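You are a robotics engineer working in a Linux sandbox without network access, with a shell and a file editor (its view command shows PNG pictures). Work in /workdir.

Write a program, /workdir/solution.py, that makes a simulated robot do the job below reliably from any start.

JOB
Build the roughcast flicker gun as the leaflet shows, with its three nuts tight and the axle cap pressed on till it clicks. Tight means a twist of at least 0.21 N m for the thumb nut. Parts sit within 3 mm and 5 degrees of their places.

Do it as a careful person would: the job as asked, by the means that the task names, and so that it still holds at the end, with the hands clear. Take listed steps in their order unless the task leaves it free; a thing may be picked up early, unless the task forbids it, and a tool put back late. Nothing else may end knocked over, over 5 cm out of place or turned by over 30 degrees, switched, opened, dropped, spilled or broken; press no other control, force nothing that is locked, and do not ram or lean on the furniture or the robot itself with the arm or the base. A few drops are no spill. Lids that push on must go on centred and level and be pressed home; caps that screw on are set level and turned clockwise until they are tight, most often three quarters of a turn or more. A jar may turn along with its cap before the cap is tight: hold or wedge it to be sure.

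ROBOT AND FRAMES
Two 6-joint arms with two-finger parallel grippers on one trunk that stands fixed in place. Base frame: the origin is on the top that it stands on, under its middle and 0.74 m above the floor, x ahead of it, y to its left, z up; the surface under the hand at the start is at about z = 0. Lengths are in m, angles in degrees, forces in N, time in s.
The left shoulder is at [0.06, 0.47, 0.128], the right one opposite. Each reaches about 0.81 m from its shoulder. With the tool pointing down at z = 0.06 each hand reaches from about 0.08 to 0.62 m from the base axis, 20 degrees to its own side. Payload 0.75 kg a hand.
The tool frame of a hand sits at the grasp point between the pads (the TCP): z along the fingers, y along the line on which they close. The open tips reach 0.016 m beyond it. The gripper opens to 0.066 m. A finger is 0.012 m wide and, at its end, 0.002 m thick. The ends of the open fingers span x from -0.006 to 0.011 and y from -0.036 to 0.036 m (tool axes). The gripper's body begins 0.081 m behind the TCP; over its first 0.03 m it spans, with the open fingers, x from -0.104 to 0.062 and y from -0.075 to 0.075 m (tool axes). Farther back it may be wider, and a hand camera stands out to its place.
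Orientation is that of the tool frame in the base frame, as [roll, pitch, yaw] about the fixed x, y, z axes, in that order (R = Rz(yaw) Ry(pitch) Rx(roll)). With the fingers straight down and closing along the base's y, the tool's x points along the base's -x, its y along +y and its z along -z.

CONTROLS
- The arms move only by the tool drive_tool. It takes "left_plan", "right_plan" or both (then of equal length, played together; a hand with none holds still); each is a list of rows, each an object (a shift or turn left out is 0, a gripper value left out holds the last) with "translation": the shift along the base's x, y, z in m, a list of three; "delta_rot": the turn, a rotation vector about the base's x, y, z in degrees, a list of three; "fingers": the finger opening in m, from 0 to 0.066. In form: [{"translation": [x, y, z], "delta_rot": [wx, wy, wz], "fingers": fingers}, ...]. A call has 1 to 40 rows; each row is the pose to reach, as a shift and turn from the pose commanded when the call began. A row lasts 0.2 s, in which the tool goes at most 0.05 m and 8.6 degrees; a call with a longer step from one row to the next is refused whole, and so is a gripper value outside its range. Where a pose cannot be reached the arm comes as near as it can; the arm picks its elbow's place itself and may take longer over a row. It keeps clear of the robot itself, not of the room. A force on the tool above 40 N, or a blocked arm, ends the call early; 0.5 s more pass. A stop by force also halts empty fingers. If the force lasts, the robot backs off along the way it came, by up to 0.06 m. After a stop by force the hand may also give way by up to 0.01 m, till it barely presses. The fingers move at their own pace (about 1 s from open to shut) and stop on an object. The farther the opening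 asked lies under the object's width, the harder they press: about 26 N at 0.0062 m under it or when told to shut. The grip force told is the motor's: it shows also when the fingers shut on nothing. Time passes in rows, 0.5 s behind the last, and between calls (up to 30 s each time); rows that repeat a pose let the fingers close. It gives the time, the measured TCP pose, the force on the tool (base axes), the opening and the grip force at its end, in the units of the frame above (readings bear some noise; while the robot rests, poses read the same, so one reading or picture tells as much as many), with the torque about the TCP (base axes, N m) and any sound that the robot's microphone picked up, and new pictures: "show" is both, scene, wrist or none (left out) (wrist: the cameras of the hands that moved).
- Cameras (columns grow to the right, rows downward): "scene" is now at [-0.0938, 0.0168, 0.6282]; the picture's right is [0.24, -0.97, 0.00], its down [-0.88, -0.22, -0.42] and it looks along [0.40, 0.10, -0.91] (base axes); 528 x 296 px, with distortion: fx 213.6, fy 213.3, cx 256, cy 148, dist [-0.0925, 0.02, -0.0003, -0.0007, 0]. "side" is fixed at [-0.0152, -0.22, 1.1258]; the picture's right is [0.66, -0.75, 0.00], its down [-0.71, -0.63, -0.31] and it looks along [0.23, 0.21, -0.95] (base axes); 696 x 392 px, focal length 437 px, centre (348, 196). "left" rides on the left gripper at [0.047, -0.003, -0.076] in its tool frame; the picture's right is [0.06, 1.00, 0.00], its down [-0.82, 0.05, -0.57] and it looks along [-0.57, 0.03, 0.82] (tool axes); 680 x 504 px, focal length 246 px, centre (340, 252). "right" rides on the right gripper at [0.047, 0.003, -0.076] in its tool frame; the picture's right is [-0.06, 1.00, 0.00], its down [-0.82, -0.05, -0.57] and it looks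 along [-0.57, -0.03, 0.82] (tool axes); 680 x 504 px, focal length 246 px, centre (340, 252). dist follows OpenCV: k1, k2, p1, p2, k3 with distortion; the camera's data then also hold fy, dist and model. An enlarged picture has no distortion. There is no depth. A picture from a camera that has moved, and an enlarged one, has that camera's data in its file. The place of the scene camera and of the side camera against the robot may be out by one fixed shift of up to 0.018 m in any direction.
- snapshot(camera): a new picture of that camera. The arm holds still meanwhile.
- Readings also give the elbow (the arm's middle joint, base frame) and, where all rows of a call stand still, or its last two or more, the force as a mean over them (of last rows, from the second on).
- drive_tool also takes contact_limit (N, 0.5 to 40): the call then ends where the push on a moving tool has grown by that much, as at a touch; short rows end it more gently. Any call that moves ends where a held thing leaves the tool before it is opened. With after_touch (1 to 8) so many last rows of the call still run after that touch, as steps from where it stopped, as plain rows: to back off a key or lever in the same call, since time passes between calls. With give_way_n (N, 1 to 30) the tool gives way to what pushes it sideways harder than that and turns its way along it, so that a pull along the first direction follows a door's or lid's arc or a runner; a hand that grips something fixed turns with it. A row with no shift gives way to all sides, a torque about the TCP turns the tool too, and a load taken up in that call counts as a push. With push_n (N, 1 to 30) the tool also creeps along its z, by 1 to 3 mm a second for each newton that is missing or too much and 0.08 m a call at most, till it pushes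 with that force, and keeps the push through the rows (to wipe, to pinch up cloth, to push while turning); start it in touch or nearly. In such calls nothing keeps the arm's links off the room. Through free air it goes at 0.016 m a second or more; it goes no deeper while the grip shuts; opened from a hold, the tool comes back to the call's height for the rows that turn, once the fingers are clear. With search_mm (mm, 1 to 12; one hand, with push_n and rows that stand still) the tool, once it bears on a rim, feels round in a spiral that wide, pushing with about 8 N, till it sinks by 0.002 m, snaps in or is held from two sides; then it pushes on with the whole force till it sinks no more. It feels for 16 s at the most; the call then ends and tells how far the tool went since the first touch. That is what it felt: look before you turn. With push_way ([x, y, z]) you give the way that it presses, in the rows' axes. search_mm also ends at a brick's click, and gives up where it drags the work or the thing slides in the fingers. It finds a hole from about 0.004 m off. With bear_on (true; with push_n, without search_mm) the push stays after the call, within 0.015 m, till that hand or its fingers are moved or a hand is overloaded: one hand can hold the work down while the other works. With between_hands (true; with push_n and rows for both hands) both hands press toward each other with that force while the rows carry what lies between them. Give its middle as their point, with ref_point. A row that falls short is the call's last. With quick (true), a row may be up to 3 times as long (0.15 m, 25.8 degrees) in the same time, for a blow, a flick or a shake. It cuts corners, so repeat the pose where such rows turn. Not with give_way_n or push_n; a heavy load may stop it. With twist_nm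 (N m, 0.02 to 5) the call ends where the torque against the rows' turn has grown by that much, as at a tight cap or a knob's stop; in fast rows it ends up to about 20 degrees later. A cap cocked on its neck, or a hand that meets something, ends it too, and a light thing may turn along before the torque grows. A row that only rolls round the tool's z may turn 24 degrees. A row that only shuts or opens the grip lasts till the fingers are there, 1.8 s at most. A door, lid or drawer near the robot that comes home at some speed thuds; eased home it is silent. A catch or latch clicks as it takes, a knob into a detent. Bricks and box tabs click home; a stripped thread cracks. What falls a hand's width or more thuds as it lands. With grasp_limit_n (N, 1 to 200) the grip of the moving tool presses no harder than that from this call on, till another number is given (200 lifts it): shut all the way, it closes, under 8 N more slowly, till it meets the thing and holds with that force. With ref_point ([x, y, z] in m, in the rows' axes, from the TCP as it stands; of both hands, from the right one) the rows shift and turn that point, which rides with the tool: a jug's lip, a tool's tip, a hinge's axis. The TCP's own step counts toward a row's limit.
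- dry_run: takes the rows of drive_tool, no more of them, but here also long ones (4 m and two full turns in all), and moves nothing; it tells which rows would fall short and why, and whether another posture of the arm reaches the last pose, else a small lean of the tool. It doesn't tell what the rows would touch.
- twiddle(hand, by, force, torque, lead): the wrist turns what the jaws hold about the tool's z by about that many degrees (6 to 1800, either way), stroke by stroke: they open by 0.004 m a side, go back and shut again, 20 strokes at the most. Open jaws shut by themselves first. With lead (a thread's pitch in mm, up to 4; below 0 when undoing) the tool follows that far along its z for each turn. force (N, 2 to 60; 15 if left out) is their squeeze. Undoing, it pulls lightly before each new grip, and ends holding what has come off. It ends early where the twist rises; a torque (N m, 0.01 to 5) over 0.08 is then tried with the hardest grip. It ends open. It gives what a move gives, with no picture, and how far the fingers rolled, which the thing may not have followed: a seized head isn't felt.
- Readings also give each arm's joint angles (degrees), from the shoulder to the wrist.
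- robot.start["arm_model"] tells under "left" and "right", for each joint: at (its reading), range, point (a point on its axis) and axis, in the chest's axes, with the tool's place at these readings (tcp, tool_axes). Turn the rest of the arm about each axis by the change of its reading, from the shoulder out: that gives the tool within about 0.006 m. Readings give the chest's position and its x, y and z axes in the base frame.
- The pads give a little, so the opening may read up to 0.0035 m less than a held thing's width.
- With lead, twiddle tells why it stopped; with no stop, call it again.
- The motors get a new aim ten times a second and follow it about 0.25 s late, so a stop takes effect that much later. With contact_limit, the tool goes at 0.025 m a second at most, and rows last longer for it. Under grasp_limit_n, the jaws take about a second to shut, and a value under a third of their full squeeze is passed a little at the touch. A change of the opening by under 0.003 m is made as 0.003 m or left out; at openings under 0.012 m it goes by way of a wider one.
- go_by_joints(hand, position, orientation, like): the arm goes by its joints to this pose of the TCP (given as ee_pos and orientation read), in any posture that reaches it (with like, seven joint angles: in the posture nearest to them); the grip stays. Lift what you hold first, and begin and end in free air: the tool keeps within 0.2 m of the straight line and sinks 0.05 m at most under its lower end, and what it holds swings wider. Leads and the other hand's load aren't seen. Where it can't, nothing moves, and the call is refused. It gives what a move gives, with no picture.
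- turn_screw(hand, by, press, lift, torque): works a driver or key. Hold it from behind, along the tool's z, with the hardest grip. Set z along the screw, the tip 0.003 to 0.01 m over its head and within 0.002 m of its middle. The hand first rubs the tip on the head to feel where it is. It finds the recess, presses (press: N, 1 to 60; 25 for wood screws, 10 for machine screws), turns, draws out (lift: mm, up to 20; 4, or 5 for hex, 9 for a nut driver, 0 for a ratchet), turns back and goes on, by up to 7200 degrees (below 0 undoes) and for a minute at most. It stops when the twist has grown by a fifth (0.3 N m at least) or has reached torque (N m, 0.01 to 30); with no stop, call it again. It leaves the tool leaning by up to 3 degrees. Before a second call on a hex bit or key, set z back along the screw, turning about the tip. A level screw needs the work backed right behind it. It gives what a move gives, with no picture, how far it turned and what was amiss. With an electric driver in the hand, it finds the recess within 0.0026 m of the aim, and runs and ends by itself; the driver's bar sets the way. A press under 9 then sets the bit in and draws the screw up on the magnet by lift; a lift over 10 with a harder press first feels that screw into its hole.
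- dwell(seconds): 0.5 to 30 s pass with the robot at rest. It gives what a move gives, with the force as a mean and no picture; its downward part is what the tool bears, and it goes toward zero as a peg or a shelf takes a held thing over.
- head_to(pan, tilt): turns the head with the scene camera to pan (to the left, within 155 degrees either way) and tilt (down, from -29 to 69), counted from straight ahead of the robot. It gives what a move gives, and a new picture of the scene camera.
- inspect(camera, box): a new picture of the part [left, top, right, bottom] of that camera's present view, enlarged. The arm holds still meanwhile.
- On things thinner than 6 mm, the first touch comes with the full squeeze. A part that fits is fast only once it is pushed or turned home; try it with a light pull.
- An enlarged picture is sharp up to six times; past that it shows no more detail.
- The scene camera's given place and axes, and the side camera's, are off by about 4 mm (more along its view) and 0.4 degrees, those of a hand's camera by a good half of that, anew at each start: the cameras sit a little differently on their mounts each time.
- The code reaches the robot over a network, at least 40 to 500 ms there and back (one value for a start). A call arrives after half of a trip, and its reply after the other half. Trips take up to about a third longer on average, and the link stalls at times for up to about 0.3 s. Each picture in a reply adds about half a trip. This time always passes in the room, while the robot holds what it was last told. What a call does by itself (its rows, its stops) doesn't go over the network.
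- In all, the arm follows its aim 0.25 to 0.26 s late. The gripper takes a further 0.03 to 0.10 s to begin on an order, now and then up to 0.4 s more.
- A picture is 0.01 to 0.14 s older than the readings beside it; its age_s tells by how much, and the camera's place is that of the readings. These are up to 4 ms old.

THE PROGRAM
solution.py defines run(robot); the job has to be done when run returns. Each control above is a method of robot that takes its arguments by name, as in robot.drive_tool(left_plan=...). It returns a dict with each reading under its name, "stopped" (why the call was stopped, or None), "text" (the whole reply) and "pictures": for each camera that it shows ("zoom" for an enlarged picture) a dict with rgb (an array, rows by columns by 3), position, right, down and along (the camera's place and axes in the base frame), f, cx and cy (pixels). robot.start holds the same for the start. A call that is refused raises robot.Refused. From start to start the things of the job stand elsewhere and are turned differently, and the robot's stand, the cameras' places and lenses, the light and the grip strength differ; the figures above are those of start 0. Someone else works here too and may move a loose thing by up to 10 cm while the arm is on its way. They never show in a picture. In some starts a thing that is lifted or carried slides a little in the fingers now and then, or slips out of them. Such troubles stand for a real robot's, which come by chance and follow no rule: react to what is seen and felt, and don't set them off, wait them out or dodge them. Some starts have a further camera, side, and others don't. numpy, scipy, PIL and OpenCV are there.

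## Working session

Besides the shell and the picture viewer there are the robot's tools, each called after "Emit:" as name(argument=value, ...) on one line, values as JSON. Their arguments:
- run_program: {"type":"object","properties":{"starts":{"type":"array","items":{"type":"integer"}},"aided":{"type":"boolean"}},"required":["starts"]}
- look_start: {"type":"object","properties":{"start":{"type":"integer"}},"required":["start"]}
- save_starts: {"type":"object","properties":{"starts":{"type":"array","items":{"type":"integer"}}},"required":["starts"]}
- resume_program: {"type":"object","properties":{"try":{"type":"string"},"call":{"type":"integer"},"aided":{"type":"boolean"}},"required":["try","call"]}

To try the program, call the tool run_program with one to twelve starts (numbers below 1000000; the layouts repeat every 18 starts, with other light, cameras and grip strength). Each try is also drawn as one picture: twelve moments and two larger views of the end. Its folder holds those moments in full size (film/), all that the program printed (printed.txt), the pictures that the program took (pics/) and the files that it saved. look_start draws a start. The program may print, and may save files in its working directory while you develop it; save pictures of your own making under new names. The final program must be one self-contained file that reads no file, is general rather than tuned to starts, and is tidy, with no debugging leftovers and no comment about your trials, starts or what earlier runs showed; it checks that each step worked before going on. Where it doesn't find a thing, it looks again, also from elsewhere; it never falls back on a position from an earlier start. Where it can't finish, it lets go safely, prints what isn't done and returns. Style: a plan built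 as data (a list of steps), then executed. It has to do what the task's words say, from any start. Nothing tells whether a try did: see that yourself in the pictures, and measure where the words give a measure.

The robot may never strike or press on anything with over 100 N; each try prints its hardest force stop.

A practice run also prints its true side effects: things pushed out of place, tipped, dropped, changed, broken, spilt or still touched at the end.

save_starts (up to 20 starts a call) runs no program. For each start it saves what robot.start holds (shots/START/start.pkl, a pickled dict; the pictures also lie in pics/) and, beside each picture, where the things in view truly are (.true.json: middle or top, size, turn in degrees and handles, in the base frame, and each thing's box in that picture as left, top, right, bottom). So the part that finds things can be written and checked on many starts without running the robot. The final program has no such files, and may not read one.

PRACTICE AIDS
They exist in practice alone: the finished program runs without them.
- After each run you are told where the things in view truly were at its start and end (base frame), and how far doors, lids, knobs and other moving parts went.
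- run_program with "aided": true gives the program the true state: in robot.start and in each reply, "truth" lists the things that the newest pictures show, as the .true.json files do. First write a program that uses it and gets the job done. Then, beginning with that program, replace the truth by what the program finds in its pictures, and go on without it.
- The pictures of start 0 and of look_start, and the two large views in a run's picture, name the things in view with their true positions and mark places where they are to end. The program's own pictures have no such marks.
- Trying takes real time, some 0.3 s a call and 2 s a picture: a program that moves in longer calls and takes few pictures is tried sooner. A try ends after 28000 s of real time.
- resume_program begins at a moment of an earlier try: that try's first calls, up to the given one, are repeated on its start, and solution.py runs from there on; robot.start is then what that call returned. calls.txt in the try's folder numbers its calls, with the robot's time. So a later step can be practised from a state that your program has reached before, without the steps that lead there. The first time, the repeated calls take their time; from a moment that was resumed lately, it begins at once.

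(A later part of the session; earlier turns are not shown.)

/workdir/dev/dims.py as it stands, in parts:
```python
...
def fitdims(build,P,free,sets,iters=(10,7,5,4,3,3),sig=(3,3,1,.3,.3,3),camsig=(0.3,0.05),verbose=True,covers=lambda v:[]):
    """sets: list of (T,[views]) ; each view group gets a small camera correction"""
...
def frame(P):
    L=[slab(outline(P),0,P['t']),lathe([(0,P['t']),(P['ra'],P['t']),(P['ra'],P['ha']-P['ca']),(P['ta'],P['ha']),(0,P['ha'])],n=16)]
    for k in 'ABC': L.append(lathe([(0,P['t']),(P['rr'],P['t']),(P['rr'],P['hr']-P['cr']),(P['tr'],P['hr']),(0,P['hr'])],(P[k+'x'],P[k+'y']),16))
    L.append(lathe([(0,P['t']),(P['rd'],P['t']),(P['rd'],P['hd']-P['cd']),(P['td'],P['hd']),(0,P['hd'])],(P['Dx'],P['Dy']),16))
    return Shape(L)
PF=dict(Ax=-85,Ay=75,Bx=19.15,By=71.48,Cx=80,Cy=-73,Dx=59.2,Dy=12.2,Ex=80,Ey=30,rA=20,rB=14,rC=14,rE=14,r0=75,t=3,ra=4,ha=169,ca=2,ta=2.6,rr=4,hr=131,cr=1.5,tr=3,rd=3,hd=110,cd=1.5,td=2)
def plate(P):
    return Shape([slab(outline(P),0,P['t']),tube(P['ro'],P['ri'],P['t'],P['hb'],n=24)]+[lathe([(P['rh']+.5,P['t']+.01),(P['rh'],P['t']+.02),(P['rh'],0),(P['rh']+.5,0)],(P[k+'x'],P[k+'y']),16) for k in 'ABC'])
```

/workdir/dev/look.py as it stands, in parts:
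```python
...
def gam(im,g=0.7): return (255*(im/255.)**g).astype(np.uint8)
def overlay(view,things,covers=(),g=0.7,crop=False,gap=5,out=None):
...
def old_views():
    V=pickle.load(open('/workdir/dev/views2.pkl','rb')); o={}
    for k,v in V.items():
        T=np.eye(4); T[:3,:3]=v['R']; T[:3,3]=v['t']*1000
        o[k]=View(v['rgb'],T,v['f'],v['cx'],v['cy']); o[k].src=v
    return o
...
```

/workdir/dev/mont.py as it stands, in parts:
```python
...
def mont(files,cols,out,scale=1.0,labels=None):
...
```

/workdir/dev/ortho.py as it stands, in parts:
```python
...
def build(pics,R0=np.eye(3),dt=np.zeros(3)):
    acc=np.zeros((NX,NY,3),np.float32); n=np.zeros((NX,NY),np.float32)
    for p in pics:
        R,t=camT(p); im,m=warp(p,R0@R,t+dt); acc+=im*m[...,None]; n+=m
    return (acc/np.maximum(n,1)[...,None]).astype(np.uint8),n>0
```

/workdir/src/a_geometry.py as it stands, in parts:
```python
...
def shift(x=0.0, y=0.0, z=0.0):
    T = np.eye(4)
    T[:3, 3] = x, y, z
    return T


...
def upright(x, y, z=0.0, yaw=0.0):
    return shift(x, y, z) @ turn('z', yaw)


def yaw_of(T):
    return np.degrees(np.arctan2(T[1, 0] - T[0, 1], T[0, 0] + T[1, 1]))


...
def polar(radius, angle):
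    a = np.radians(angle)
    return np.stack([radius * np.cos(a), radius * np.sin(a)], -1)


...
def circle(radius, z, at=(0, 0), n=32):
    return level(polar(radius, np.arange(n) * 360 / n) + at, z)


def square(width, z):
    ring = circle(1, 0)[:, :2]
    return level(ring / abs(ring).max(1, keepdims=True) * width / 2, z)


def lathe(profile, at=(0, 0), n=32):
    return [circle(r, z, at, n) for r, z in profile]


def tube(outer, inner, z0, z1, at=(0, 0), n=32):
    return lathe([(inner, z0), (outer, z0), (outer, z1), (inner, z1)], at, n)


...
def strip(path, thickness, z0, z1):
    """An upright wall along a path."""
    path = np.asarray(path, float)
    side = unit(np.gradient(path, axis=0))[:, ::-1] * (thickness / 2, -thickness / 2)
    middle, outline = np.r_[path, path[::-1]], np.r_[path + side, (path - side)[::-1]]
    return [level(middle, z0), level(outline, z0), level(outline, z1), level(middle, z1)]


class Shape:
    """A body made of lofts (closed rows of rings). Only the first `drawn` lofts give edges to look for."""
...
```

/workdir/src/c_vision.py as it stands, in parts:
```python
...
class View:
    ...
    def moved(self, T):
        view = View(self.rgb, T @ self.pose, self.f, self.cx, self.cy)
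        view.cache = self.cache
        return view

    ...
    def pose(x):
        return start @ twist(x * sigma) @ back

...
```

View /tmp/m.png

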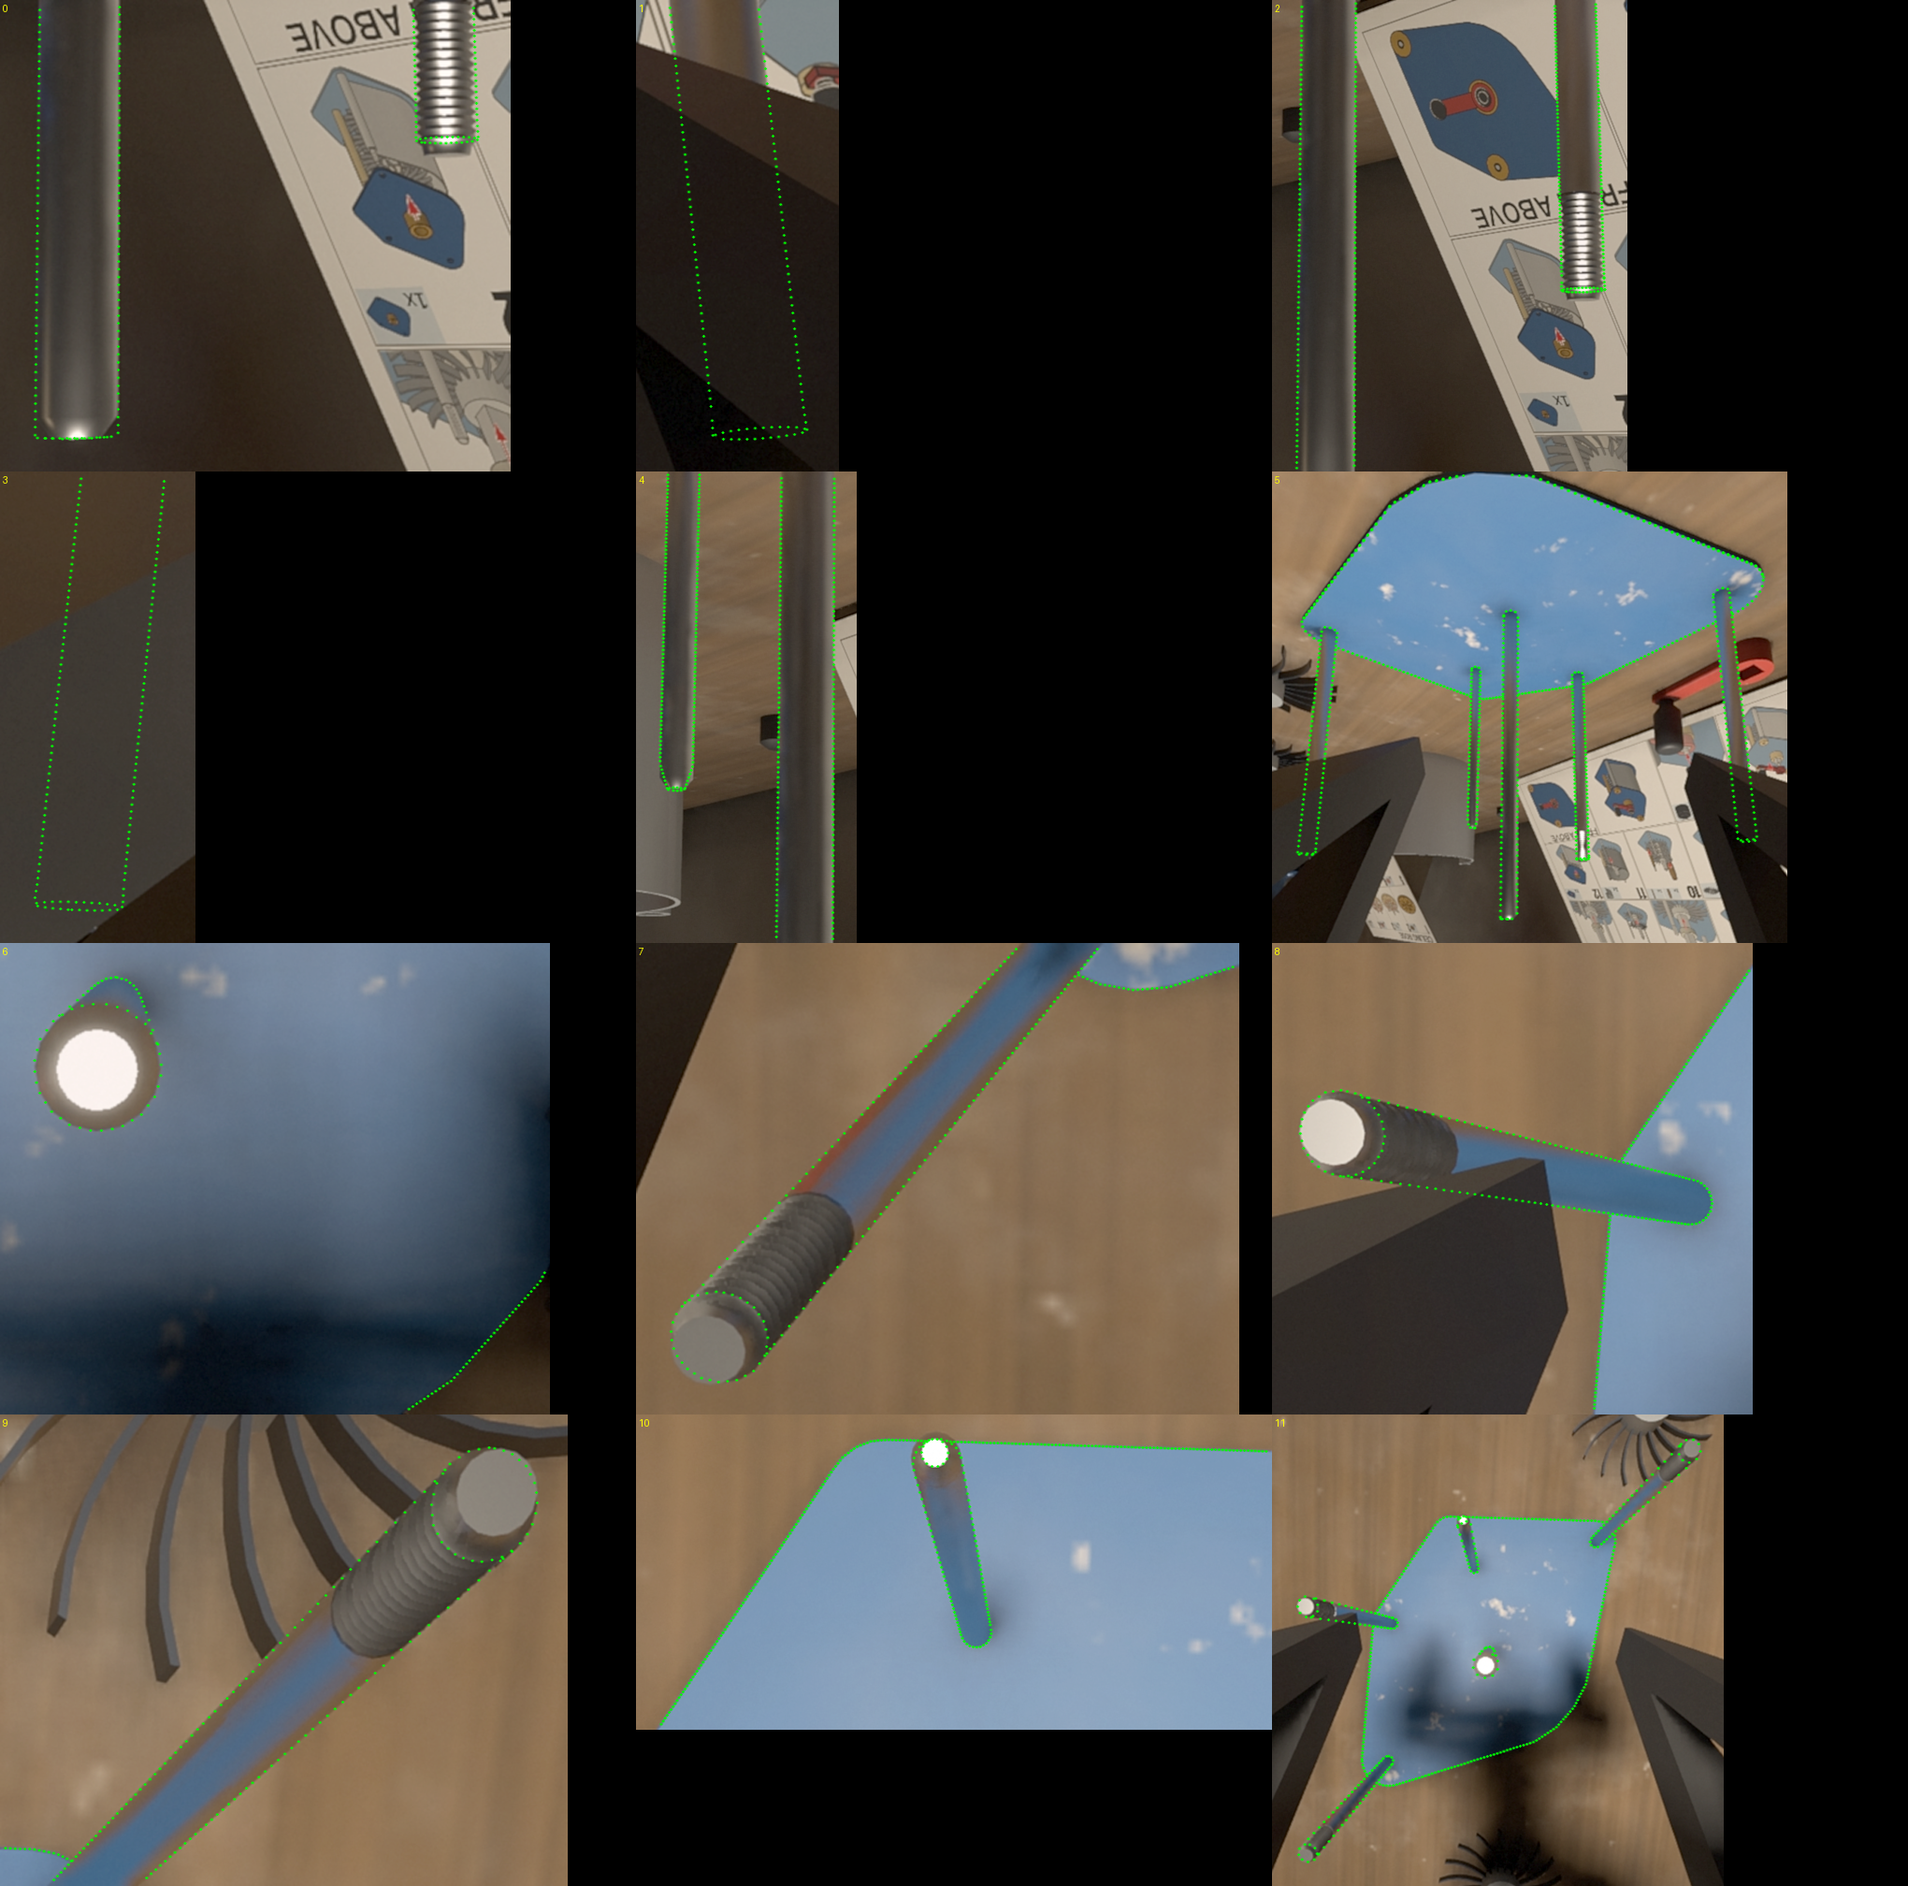

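```bash
cd /workdir; cat >> dev/dims.py <<'EOF'
PF.update(t=4,ra=4,ha=169.5,ca=2.5,ta=2.55,hr=137.6,cr=2.5,tr=3.05,hd=115.5,cd=4,td=1.55,r0=76,rE=14,Dx=58.7,Dy=12.5)
EOF
cat > /tmp/t1.py <<'EOF'
exec(open('/workdir/dev/dims.py').read())
V=old_views()
sh=frame(PF); t=time.time()
f=fit(sh,upright(339,29,0,-88),(3,3,.1,.1,.1,3),[V[11]]); print(f.pose[:3,3],yaw_of(f.pose),f[1:],time.time()-t)
ks=[6,7,8,9,10,11,14,'c13','c14','c15','c17','c19','c22','c23','c34','c35','c36','c38','c43','c44','s3']
free=[k for k in PF if k not in('Ay',)]
P,Ts,sh,ov=fitdims(frame,PF,free,[(f.pose,[V[k] for k in ks])],iters=(5,4,3,3),sig=(3,3,.02,.02,.02,3))
g=fit(sh,Ts[0],(8,8,3,1,1,1),[V[21],V[16],V[18],V[20]]); print(g)
D=Ts[0]@inv(g.pose)
vs=[V[k].moved(D) for k in (16,18,20,21)]
P,Ts,sh,ov=fitdims(frame,P,free,[(Ts[0],vs+[V[k] for k in ks])],iters=(5,4,3,3),sig=(3,3,.02,.02,.02,3))
ims=[overlay(v,[(sh,T)],crop=True) for v,T in ov[:9]]
pickle.dump((P,Ts,D),open('/tmp/frame.pkl','wb'))
P.update(ro=18,ri=10.5,hb=26,rh=4.8,t=4)
f=fit(plate(P),upright(558,365,0,-105)@shift(5.5,-4),(3,3,.1,.1,.1,3),[V[45]]); print(f[1:])
P,Ts,sh,ov=fitdims(plate,P,['ro','ri','hb','rh','t','Ax','Bx','By','Cx','Cy'],[(f.pose,[V[k] for k in (45,46,'s7')])],sig=(3,3,.02,.02,.02,3))
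ims+=[overlay(v,[(sh,T)],crop=True) for v,T in ov[:3]]
mont(ims,4,'/tmp/m.png',0.75)
EOF
rm /tmp/m.png; python3 /tmp/t1.py
```

```text
[338.49  29.15  -0.02] -88.17441519261605 (np.float64(0.7928060183391429), np.float64(1.0153846153846153), array([0.11, 0.11, 0.09, 0.06, 0.06, 0.06])) 0.05314898490905762
{'Ax': '-85.12±0.14', 'Bx': '19.00±0.07', 'By': '71.09±0.09', 'Cx': '80.17±0.12', 'Cy': '-73.53±0.08', 'Dx': '59.11±0.08', 'Dy': '12.07±0.09', 'Ex': '81.64±0.62', 'Ey': '29.90±0.35', 'rA': '19.87±0.07', 'rB': '13.78±0.07', 'rC': '13.79±0.08', 'rE': '12.28±0.63', 'r0': '75.94±0.08', 't': '4.20±0.22', 'ra': '3.95±0.03', 'ha': '169.92±1.42', 'ca': '2.08±1.42', 'ta': '2.55±2.00', 'rr': '3.98±0.01', 'hr': '137.27±0.18', 'cr': '1.78±0.11', 'tr': '3.06±0.02', 'rd': '2.98±0.03', 'hd': '115.26±0.32', 'cd': '4.67±0.68', 'td': '1.58±0.04'}
 pose [338.78  29.18  -0.01] yaw -88.14 tilt 0.05
 cam [0.07 0.13 0.27 0.03 0.02 0.01]
Fit(pose=array([[  0.05,   1.  ,   0.01, 336.5 ],
       [ -1.  ,   0.05,  -0.01,  26.88],
       [ -0.01,  -0.01,   1.  ,   0.95],
       [  0.  ,   0.  ,   0.  ,   1.  ]]), score=np.float64(0.5218352387575697), seen=np.float64(0.9763579290949925), spread=array([0.2 , 0.13, 0.32, 0.19, 0.22, 0.08]))
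{'Ax': '-85.28±0.11', 'Bx': '18.94±0.06', 'By': '71.08±0.07', 'Cx': '80.21±0.10', 'Cy': '-73.59±0.09', 'Dx': '59.04±0.07', 'Dy': '12.09±0.08', 'Ex': '81.95±0.60', 'Ey': '30.11±0.33', 'rA': '19.83±0.06', 'rB': '13.80±0.06', 'rC': '13.74±0.07', 'rE': '11.91±0.61', 'r0': '75.98±0.07', 't': '4.17±0.17', 'ra': '3.85±0.03', 'ha': '170.50±1.42', 'ca': '1.50±1.42', 'ta': '2.55±2.00', 'rr': '3.98±0.01', 'hr': '137.16±0.13', 'cr': '1.74±0.12', 'tr': '3.06±0.02', 'rd': '2.99±0.02', 'hd': '115.27±0.20', 'cd': '4.60±0.44', 'td': '1.58±0.05'}
 pose [338.82  29.15  -0.01] yaw -88.18 tilt 0.04
 cam [0.17 0.11 0.28 0.03 0.03 0.04]
(np.float64(0.8065668401727247), np.float64(1.0153846153846153), array([0.09, 0.09, 0.09, 0.08, 0.09, 0.08]))
{'ro': '18.08±0.03', 'ri': '10.72±0.04', 'hb': '24.18±0.25', 'rh': '4.79±0.05', 't': '2.17±0.26', 'Ax': '-85.36±0.17', 'Bx': '19.28±0.13', 'By': '71.18±0.12', 'Cx': '80.62±0.14', 'Cy': '-73.69±0.15'}
 pose [553.88 361.19  -0.01] yaw -105.22 tilt 0.04
 cam [0.02 0.44 0.65 0.05 0.02 0.01]
```

View /tmp/m.png

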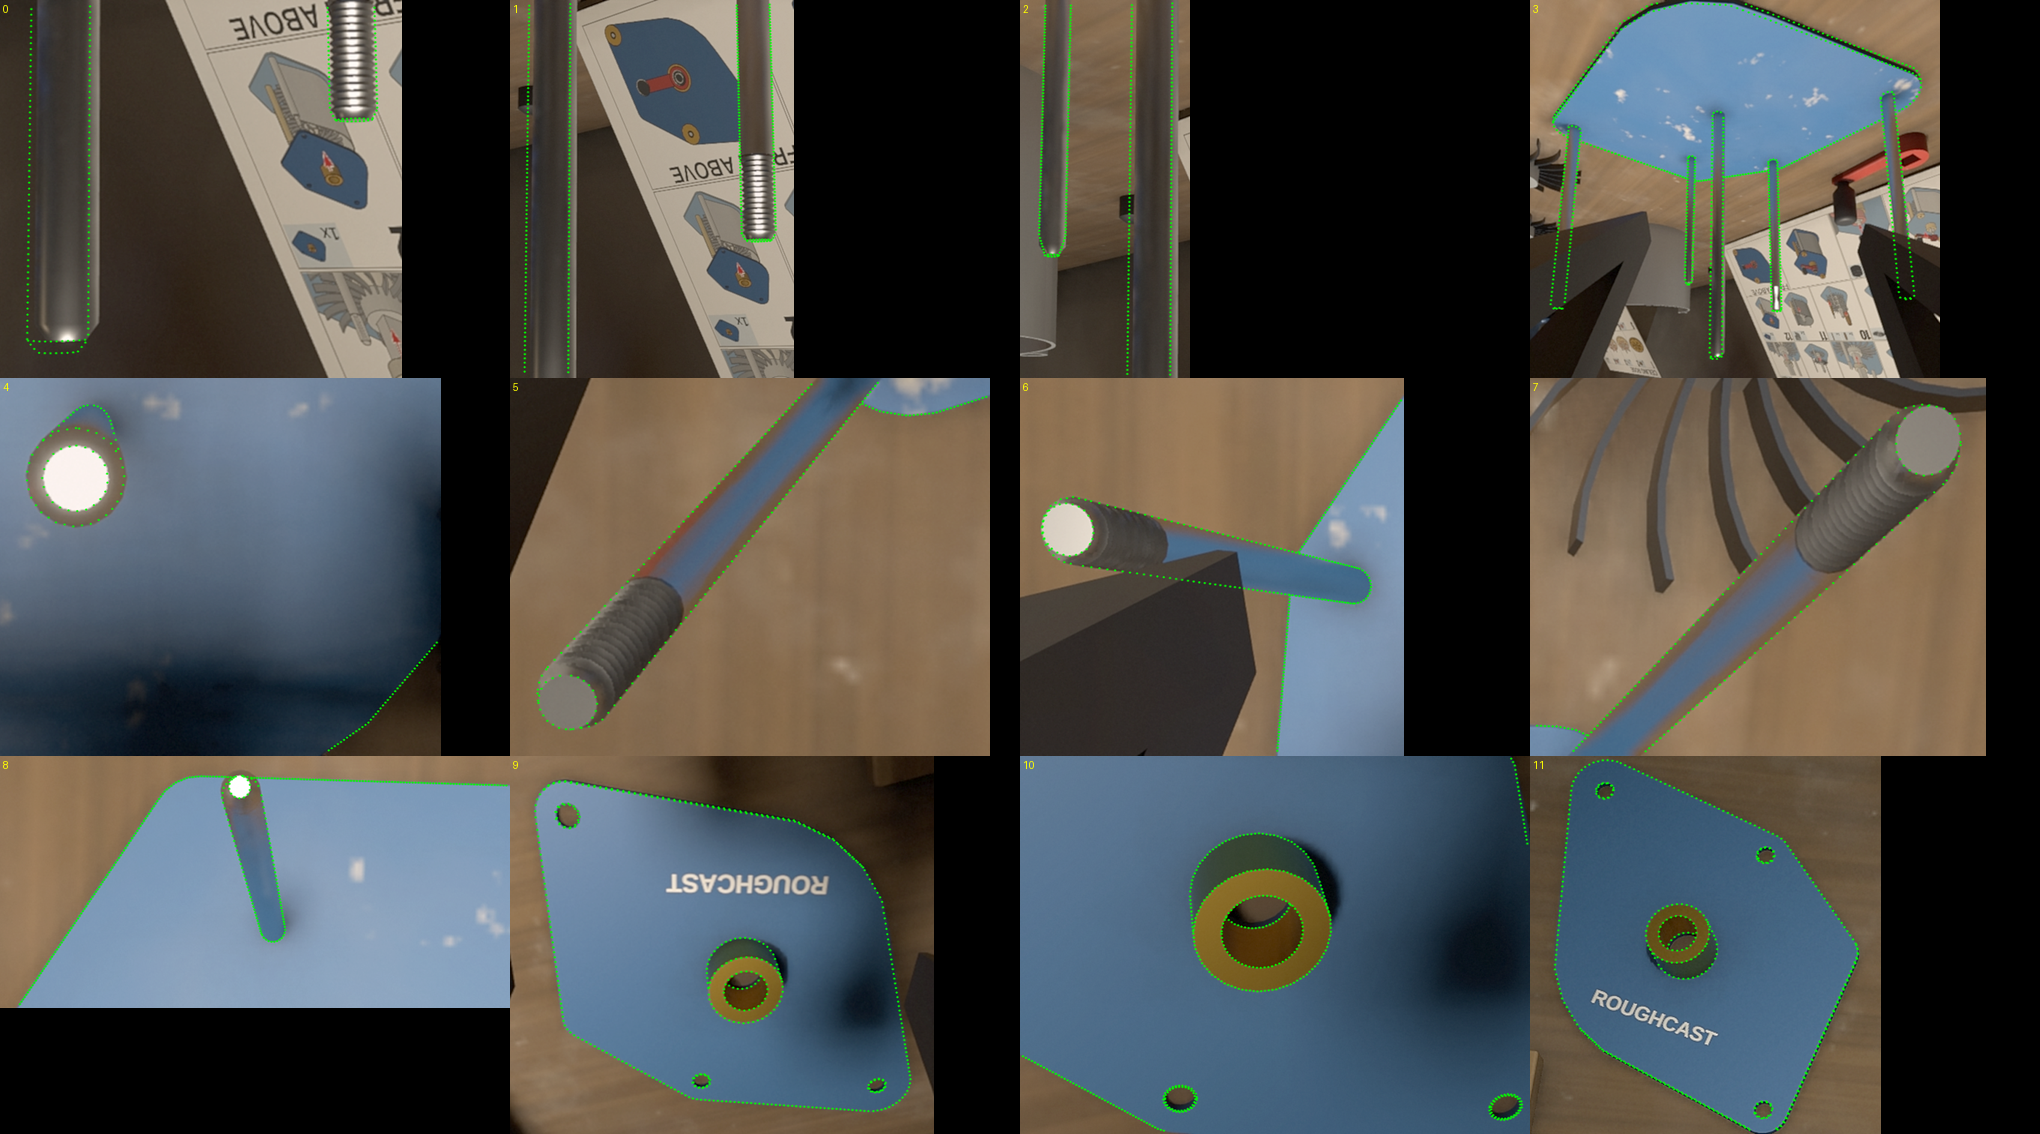

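```bash
cd /workdir; cat >> dev/dims.py <<'EOF'
def wheel(P):
    rr=np.array([16,22.8,29.6,36.4,43.2,50]); L=[[square(P['w'],0),circle(P['r'],0),circle(P['r'],P['h']),square(P['w'],P['h'])]]
    for k in range(20): L.append(strip(polar(np.r_[rr[:-1],P['R']],18*k+np.array([P['a%d'%i] for i in range(6)])),P['th'],P['z0'],P['z1']))
    return Shape(L)
PW=dict(w=14.8,r=16,h=18,R=49.6,a0=9,a1=10,a2=12.3,a3=15.5,a4=19.3,a5=23.6,th=1.6,z0=0.3,z1=8)
def spacer(P): return Shape([tube(P['ro'],P['ri'],0,P['h'],n=24)])
def nut(P): return Shape([tube(P['ro'],P['ri'],0,P['h'],n=12)])
def hood(P):
    path=np.r_[polar(P['r'],np.linspace(75,270,27)),[[40,-P['r']],[80,-P['r']]]]
    return Shape([strip(path,P['th'],0,P['h'])]+[tube(P['ro'],P['ri'],0,P['h'],(P[k+'x'],P[k+'y']),16) for k in 'BC'])
PH=dict(r=66,th=2,h=113,ro=7.5,ri=4.65,Bx=19.05,By=71.09,Cx=80,Cy=-73.6)
def shaft(P): return Shape([[circle(P['ri'],0),circle(P['rf'],0),circle(P['rf'],P['hf']),square(P['w'],P['hf']),square(P['w'],P['h']),circle(P['ri'],P['h'])]])
PS=dict(ri=4.6,rf=13,hf=3,w=14,h=156)
def handle(P): return Shape([lathe([(P['ri'],0),(P['r0'],0),(P['r1'],P['z1']),(P['r2'],56.5),(P['r1'],113-P['z1']),(P['r0'],P['h']),(P['ri'],P['h'])],n=24)])
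PA=dict(ri=4.7,r0=11,r1=14.5,z1=25,r2=15.5,h=113)
def crank(P):
    return Shape([[square(P['w'],0),circle(P['r'],0),circle(P['r'],P['h']),square(P['w'],P['h'])],box(12,P['L'],-P['b'],P['b'],P['z0'],P['z1']),lathe([(0,P['z1']),(P['k0'],P['z1']),(P['kr'],P['kz']),(P['kr'],P['kh']-P['kc']),(P['kt'],P['kh']),(0,P['kh'])],(P['kx'],0),20)])
PC=dict(w=14.8,r=14.7,h=14,L=72,b=8,z0=0.2,z1=6,k0=7,kr=10,kz=12,kh=50,kc=4,kt=7,kx=66)
def cap(P): return Shape([lathe([(0,0),(P['r'],0),(P['r'],P['h']-P['c']),(P['t'],P['h']),(0,P['h'])],n=24)])
PK=dict(r=10,h=14,c=3,t=7)
EOF
cat > /tmp/t1.py <<'EOF'
exec(open('/workdir/dev/dims.py').read())
V=old_views(); ims=[]
S=(3,3,.3,.05,.05,3)
def go(build,P,T,first,ks,free=None,yaw=3,it=(10,7,5,4,3,3)):
    f=fit(build(P),T,(2,2,.3,.1,.1,yaw),[V[first]]); print(build.__name__,f[1:3])
    P,Ts,sh,ov=fitdims(build,P,free or list(P),[(f.pose,[V[k] for k in ks])],sig=S,iters=it)
    ims.extend(overlay(v,[(sh,T)],crop=True,g=0.55) for v,T in ov[:3])
go(wheel,PW,upright(318,218,0,-99),26,[26,31,25,30,'s5'])
go(spacer,dict(ro=15,ri=10.5,h=12),upright(470,-435),63,[63,59])
go(nut,dict(ro=14,ri=4,h=14),upright(112,144,0,163),33,[33,'s9'],yaw=10)
go(hood,PH,upright(423,-281,0,-84)@shift(-10.3,1.2),56,[56,57,58,'s6'])
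go(shaft,PS,upright(315,460,14,-90),50,[39,42,53,50,'s4'])
mont(ims,4,'/tmp/m.png',0.75); ims=[]
go(spacer,dict(ro=7,ri=3.6,h=111),upright(380,460,14),51,[40,47,51,'s4'])
go(handle,PA,upright(427,540,0),52,[52,41,48,'s4'])
go(crank,PC,upright(481,72,0,-83)@shift(-30.8),'s8',['s8','c13','c23','c19'])
ims+=[gam(V[k].rgb,.55) for k in (22,60,62)]
mont(ims,4,'/tmp/m2.png',0.75)
EOF
rm /tmp/m.png; python3 /tmp/t1.py
```

```text
wheel (np.float64(0.24628213957112935), np.float64(1.0029534185548863))
{'w': '13.60±0.07', 'r': '16.24±0.05', 'h': '17.21±0.21', 'R': '51.21±0.14', 'a0': '7.55±0.43', 'a1': '11.32±0.42', 'a2': '12.09±0.42', 'a3': '14.10±0.42', 'a4': '18.50±0.42', 'a5': '22.35±0.42', 'th': '0.01±0.02', 'z0': '-0.45±0.21', 'z1': '7.33±0.21'}
 pose [321.81 218.04  -0.22] yaw -99.60 tilt 0.03
 cam [0.06 0.15 0.11 0.04 0.02 0.04]
spacer (np.float64(0.5092338349636975), np.float64(0.9961538461538462))
{'ro': '15.09±0.03', 'ri': '10.31±0.02', 'h': '11.96±0.09'}
 pose [ 470.42 -435.07   -0.09] yaw 6.96 tilt 0.03
 cam [0.02 0.05 0.04 0.   0.01 0.  ]
nut (np.float64(0.41959651561842154), np.float64(1.0076923076923077))
{'ro': '14.03±0.04', 'ri': '4.38±0.03', 'h': '13.91±0.16'}
 pose [111.79 143.76   0.29] yaw 162.68 tilt 0.01
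 cam [0.01 0.03 0.03 0.   0.   0.  ]
hood (np.float64(0.5554084119774604), np.float64(0.9923076923076923))
{'r': '66.20±0.06', 'th': '1.74±0.03', 'h': '112.89±0.26', 'ro': '7.55±0.02', 'ri': '4.73±0.02', 'Bx': '19.15±0.05', 'By': '70.98±0.06', 'Cx': '78.97±0.10', 'Cy': '-73.84±0.08'}
 pose [ 423.21 -270.87    0.23] yaw -83.74 tilt 0.05
 cam [0.03 0.05 0.12 0.   0.03 0.01]
shaft (np.float64(0.44972399640239236), np.float64(0.9692307692307692))
{'ri': '4.74±0.03', 'rf': '13.02±0.03', 'hf': '3.00±0.11', 'w': '13.64±0.03', 'h': '155.13±0.34'}
 pose [315.46 460.49  14.  ] yaw -89.87 tilt 0.10
 cam [0.08 0.04 0.1  0.03 0.02 0.03]
spacer (np.float64(0.6652585558489992), np.float64(0.9769230769230769))
{'ro': '6.80±0.03', 'ri': '3.40±0.04', 'h': '111.04±0.33'}
 pose [380.47 460.48  13.85] yaw -0.74 tilt 0.06
 cam [0.05 0.05 0.06 0.01 0.   0.  ]
handle (np.float64(0.669149060370313), np.float64(1.0115384615384617))
{'ri': '4.54±0.03', 'r0': '12.06±0.04', 'r1': '14.71±0.12', 'z1': '28.15±1.44', 'r2': '15.71±0.07', 'h': '112.61±0.23'}
 pose [427.6  540.7   -0.05] yaw 4.39 tilt 0.03
 cam [0.12 0.18 0.07 0.01 0.02 0.01]
crank (np.float64(0.6415811207928924), np.float64(0.9884615384615384))
{'w': '14.85±0.31', 'r': '15.06±0.13', 'h': '15.37±0.62', 'L': '72.38±0.89', 'b': '7.37±0.15', 'z0': '-0.39±0.79', 'z1': '6.07±0.66', 'k0': '7.00±2.00', 'kr': '10.86±0.20', 'kz': '10.98±1.49', 'kh': '50.42±0.99', 'kc': '3.92±1.05', 'kt': '9.12±0.26', 'kx': '66.15±0.22'}
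 pose [478.42 103.02   0.03] yaw -83.25 tilt 0.02
 cam [0.03 0.02 0.01 0.01 0.01 0.  ]
```

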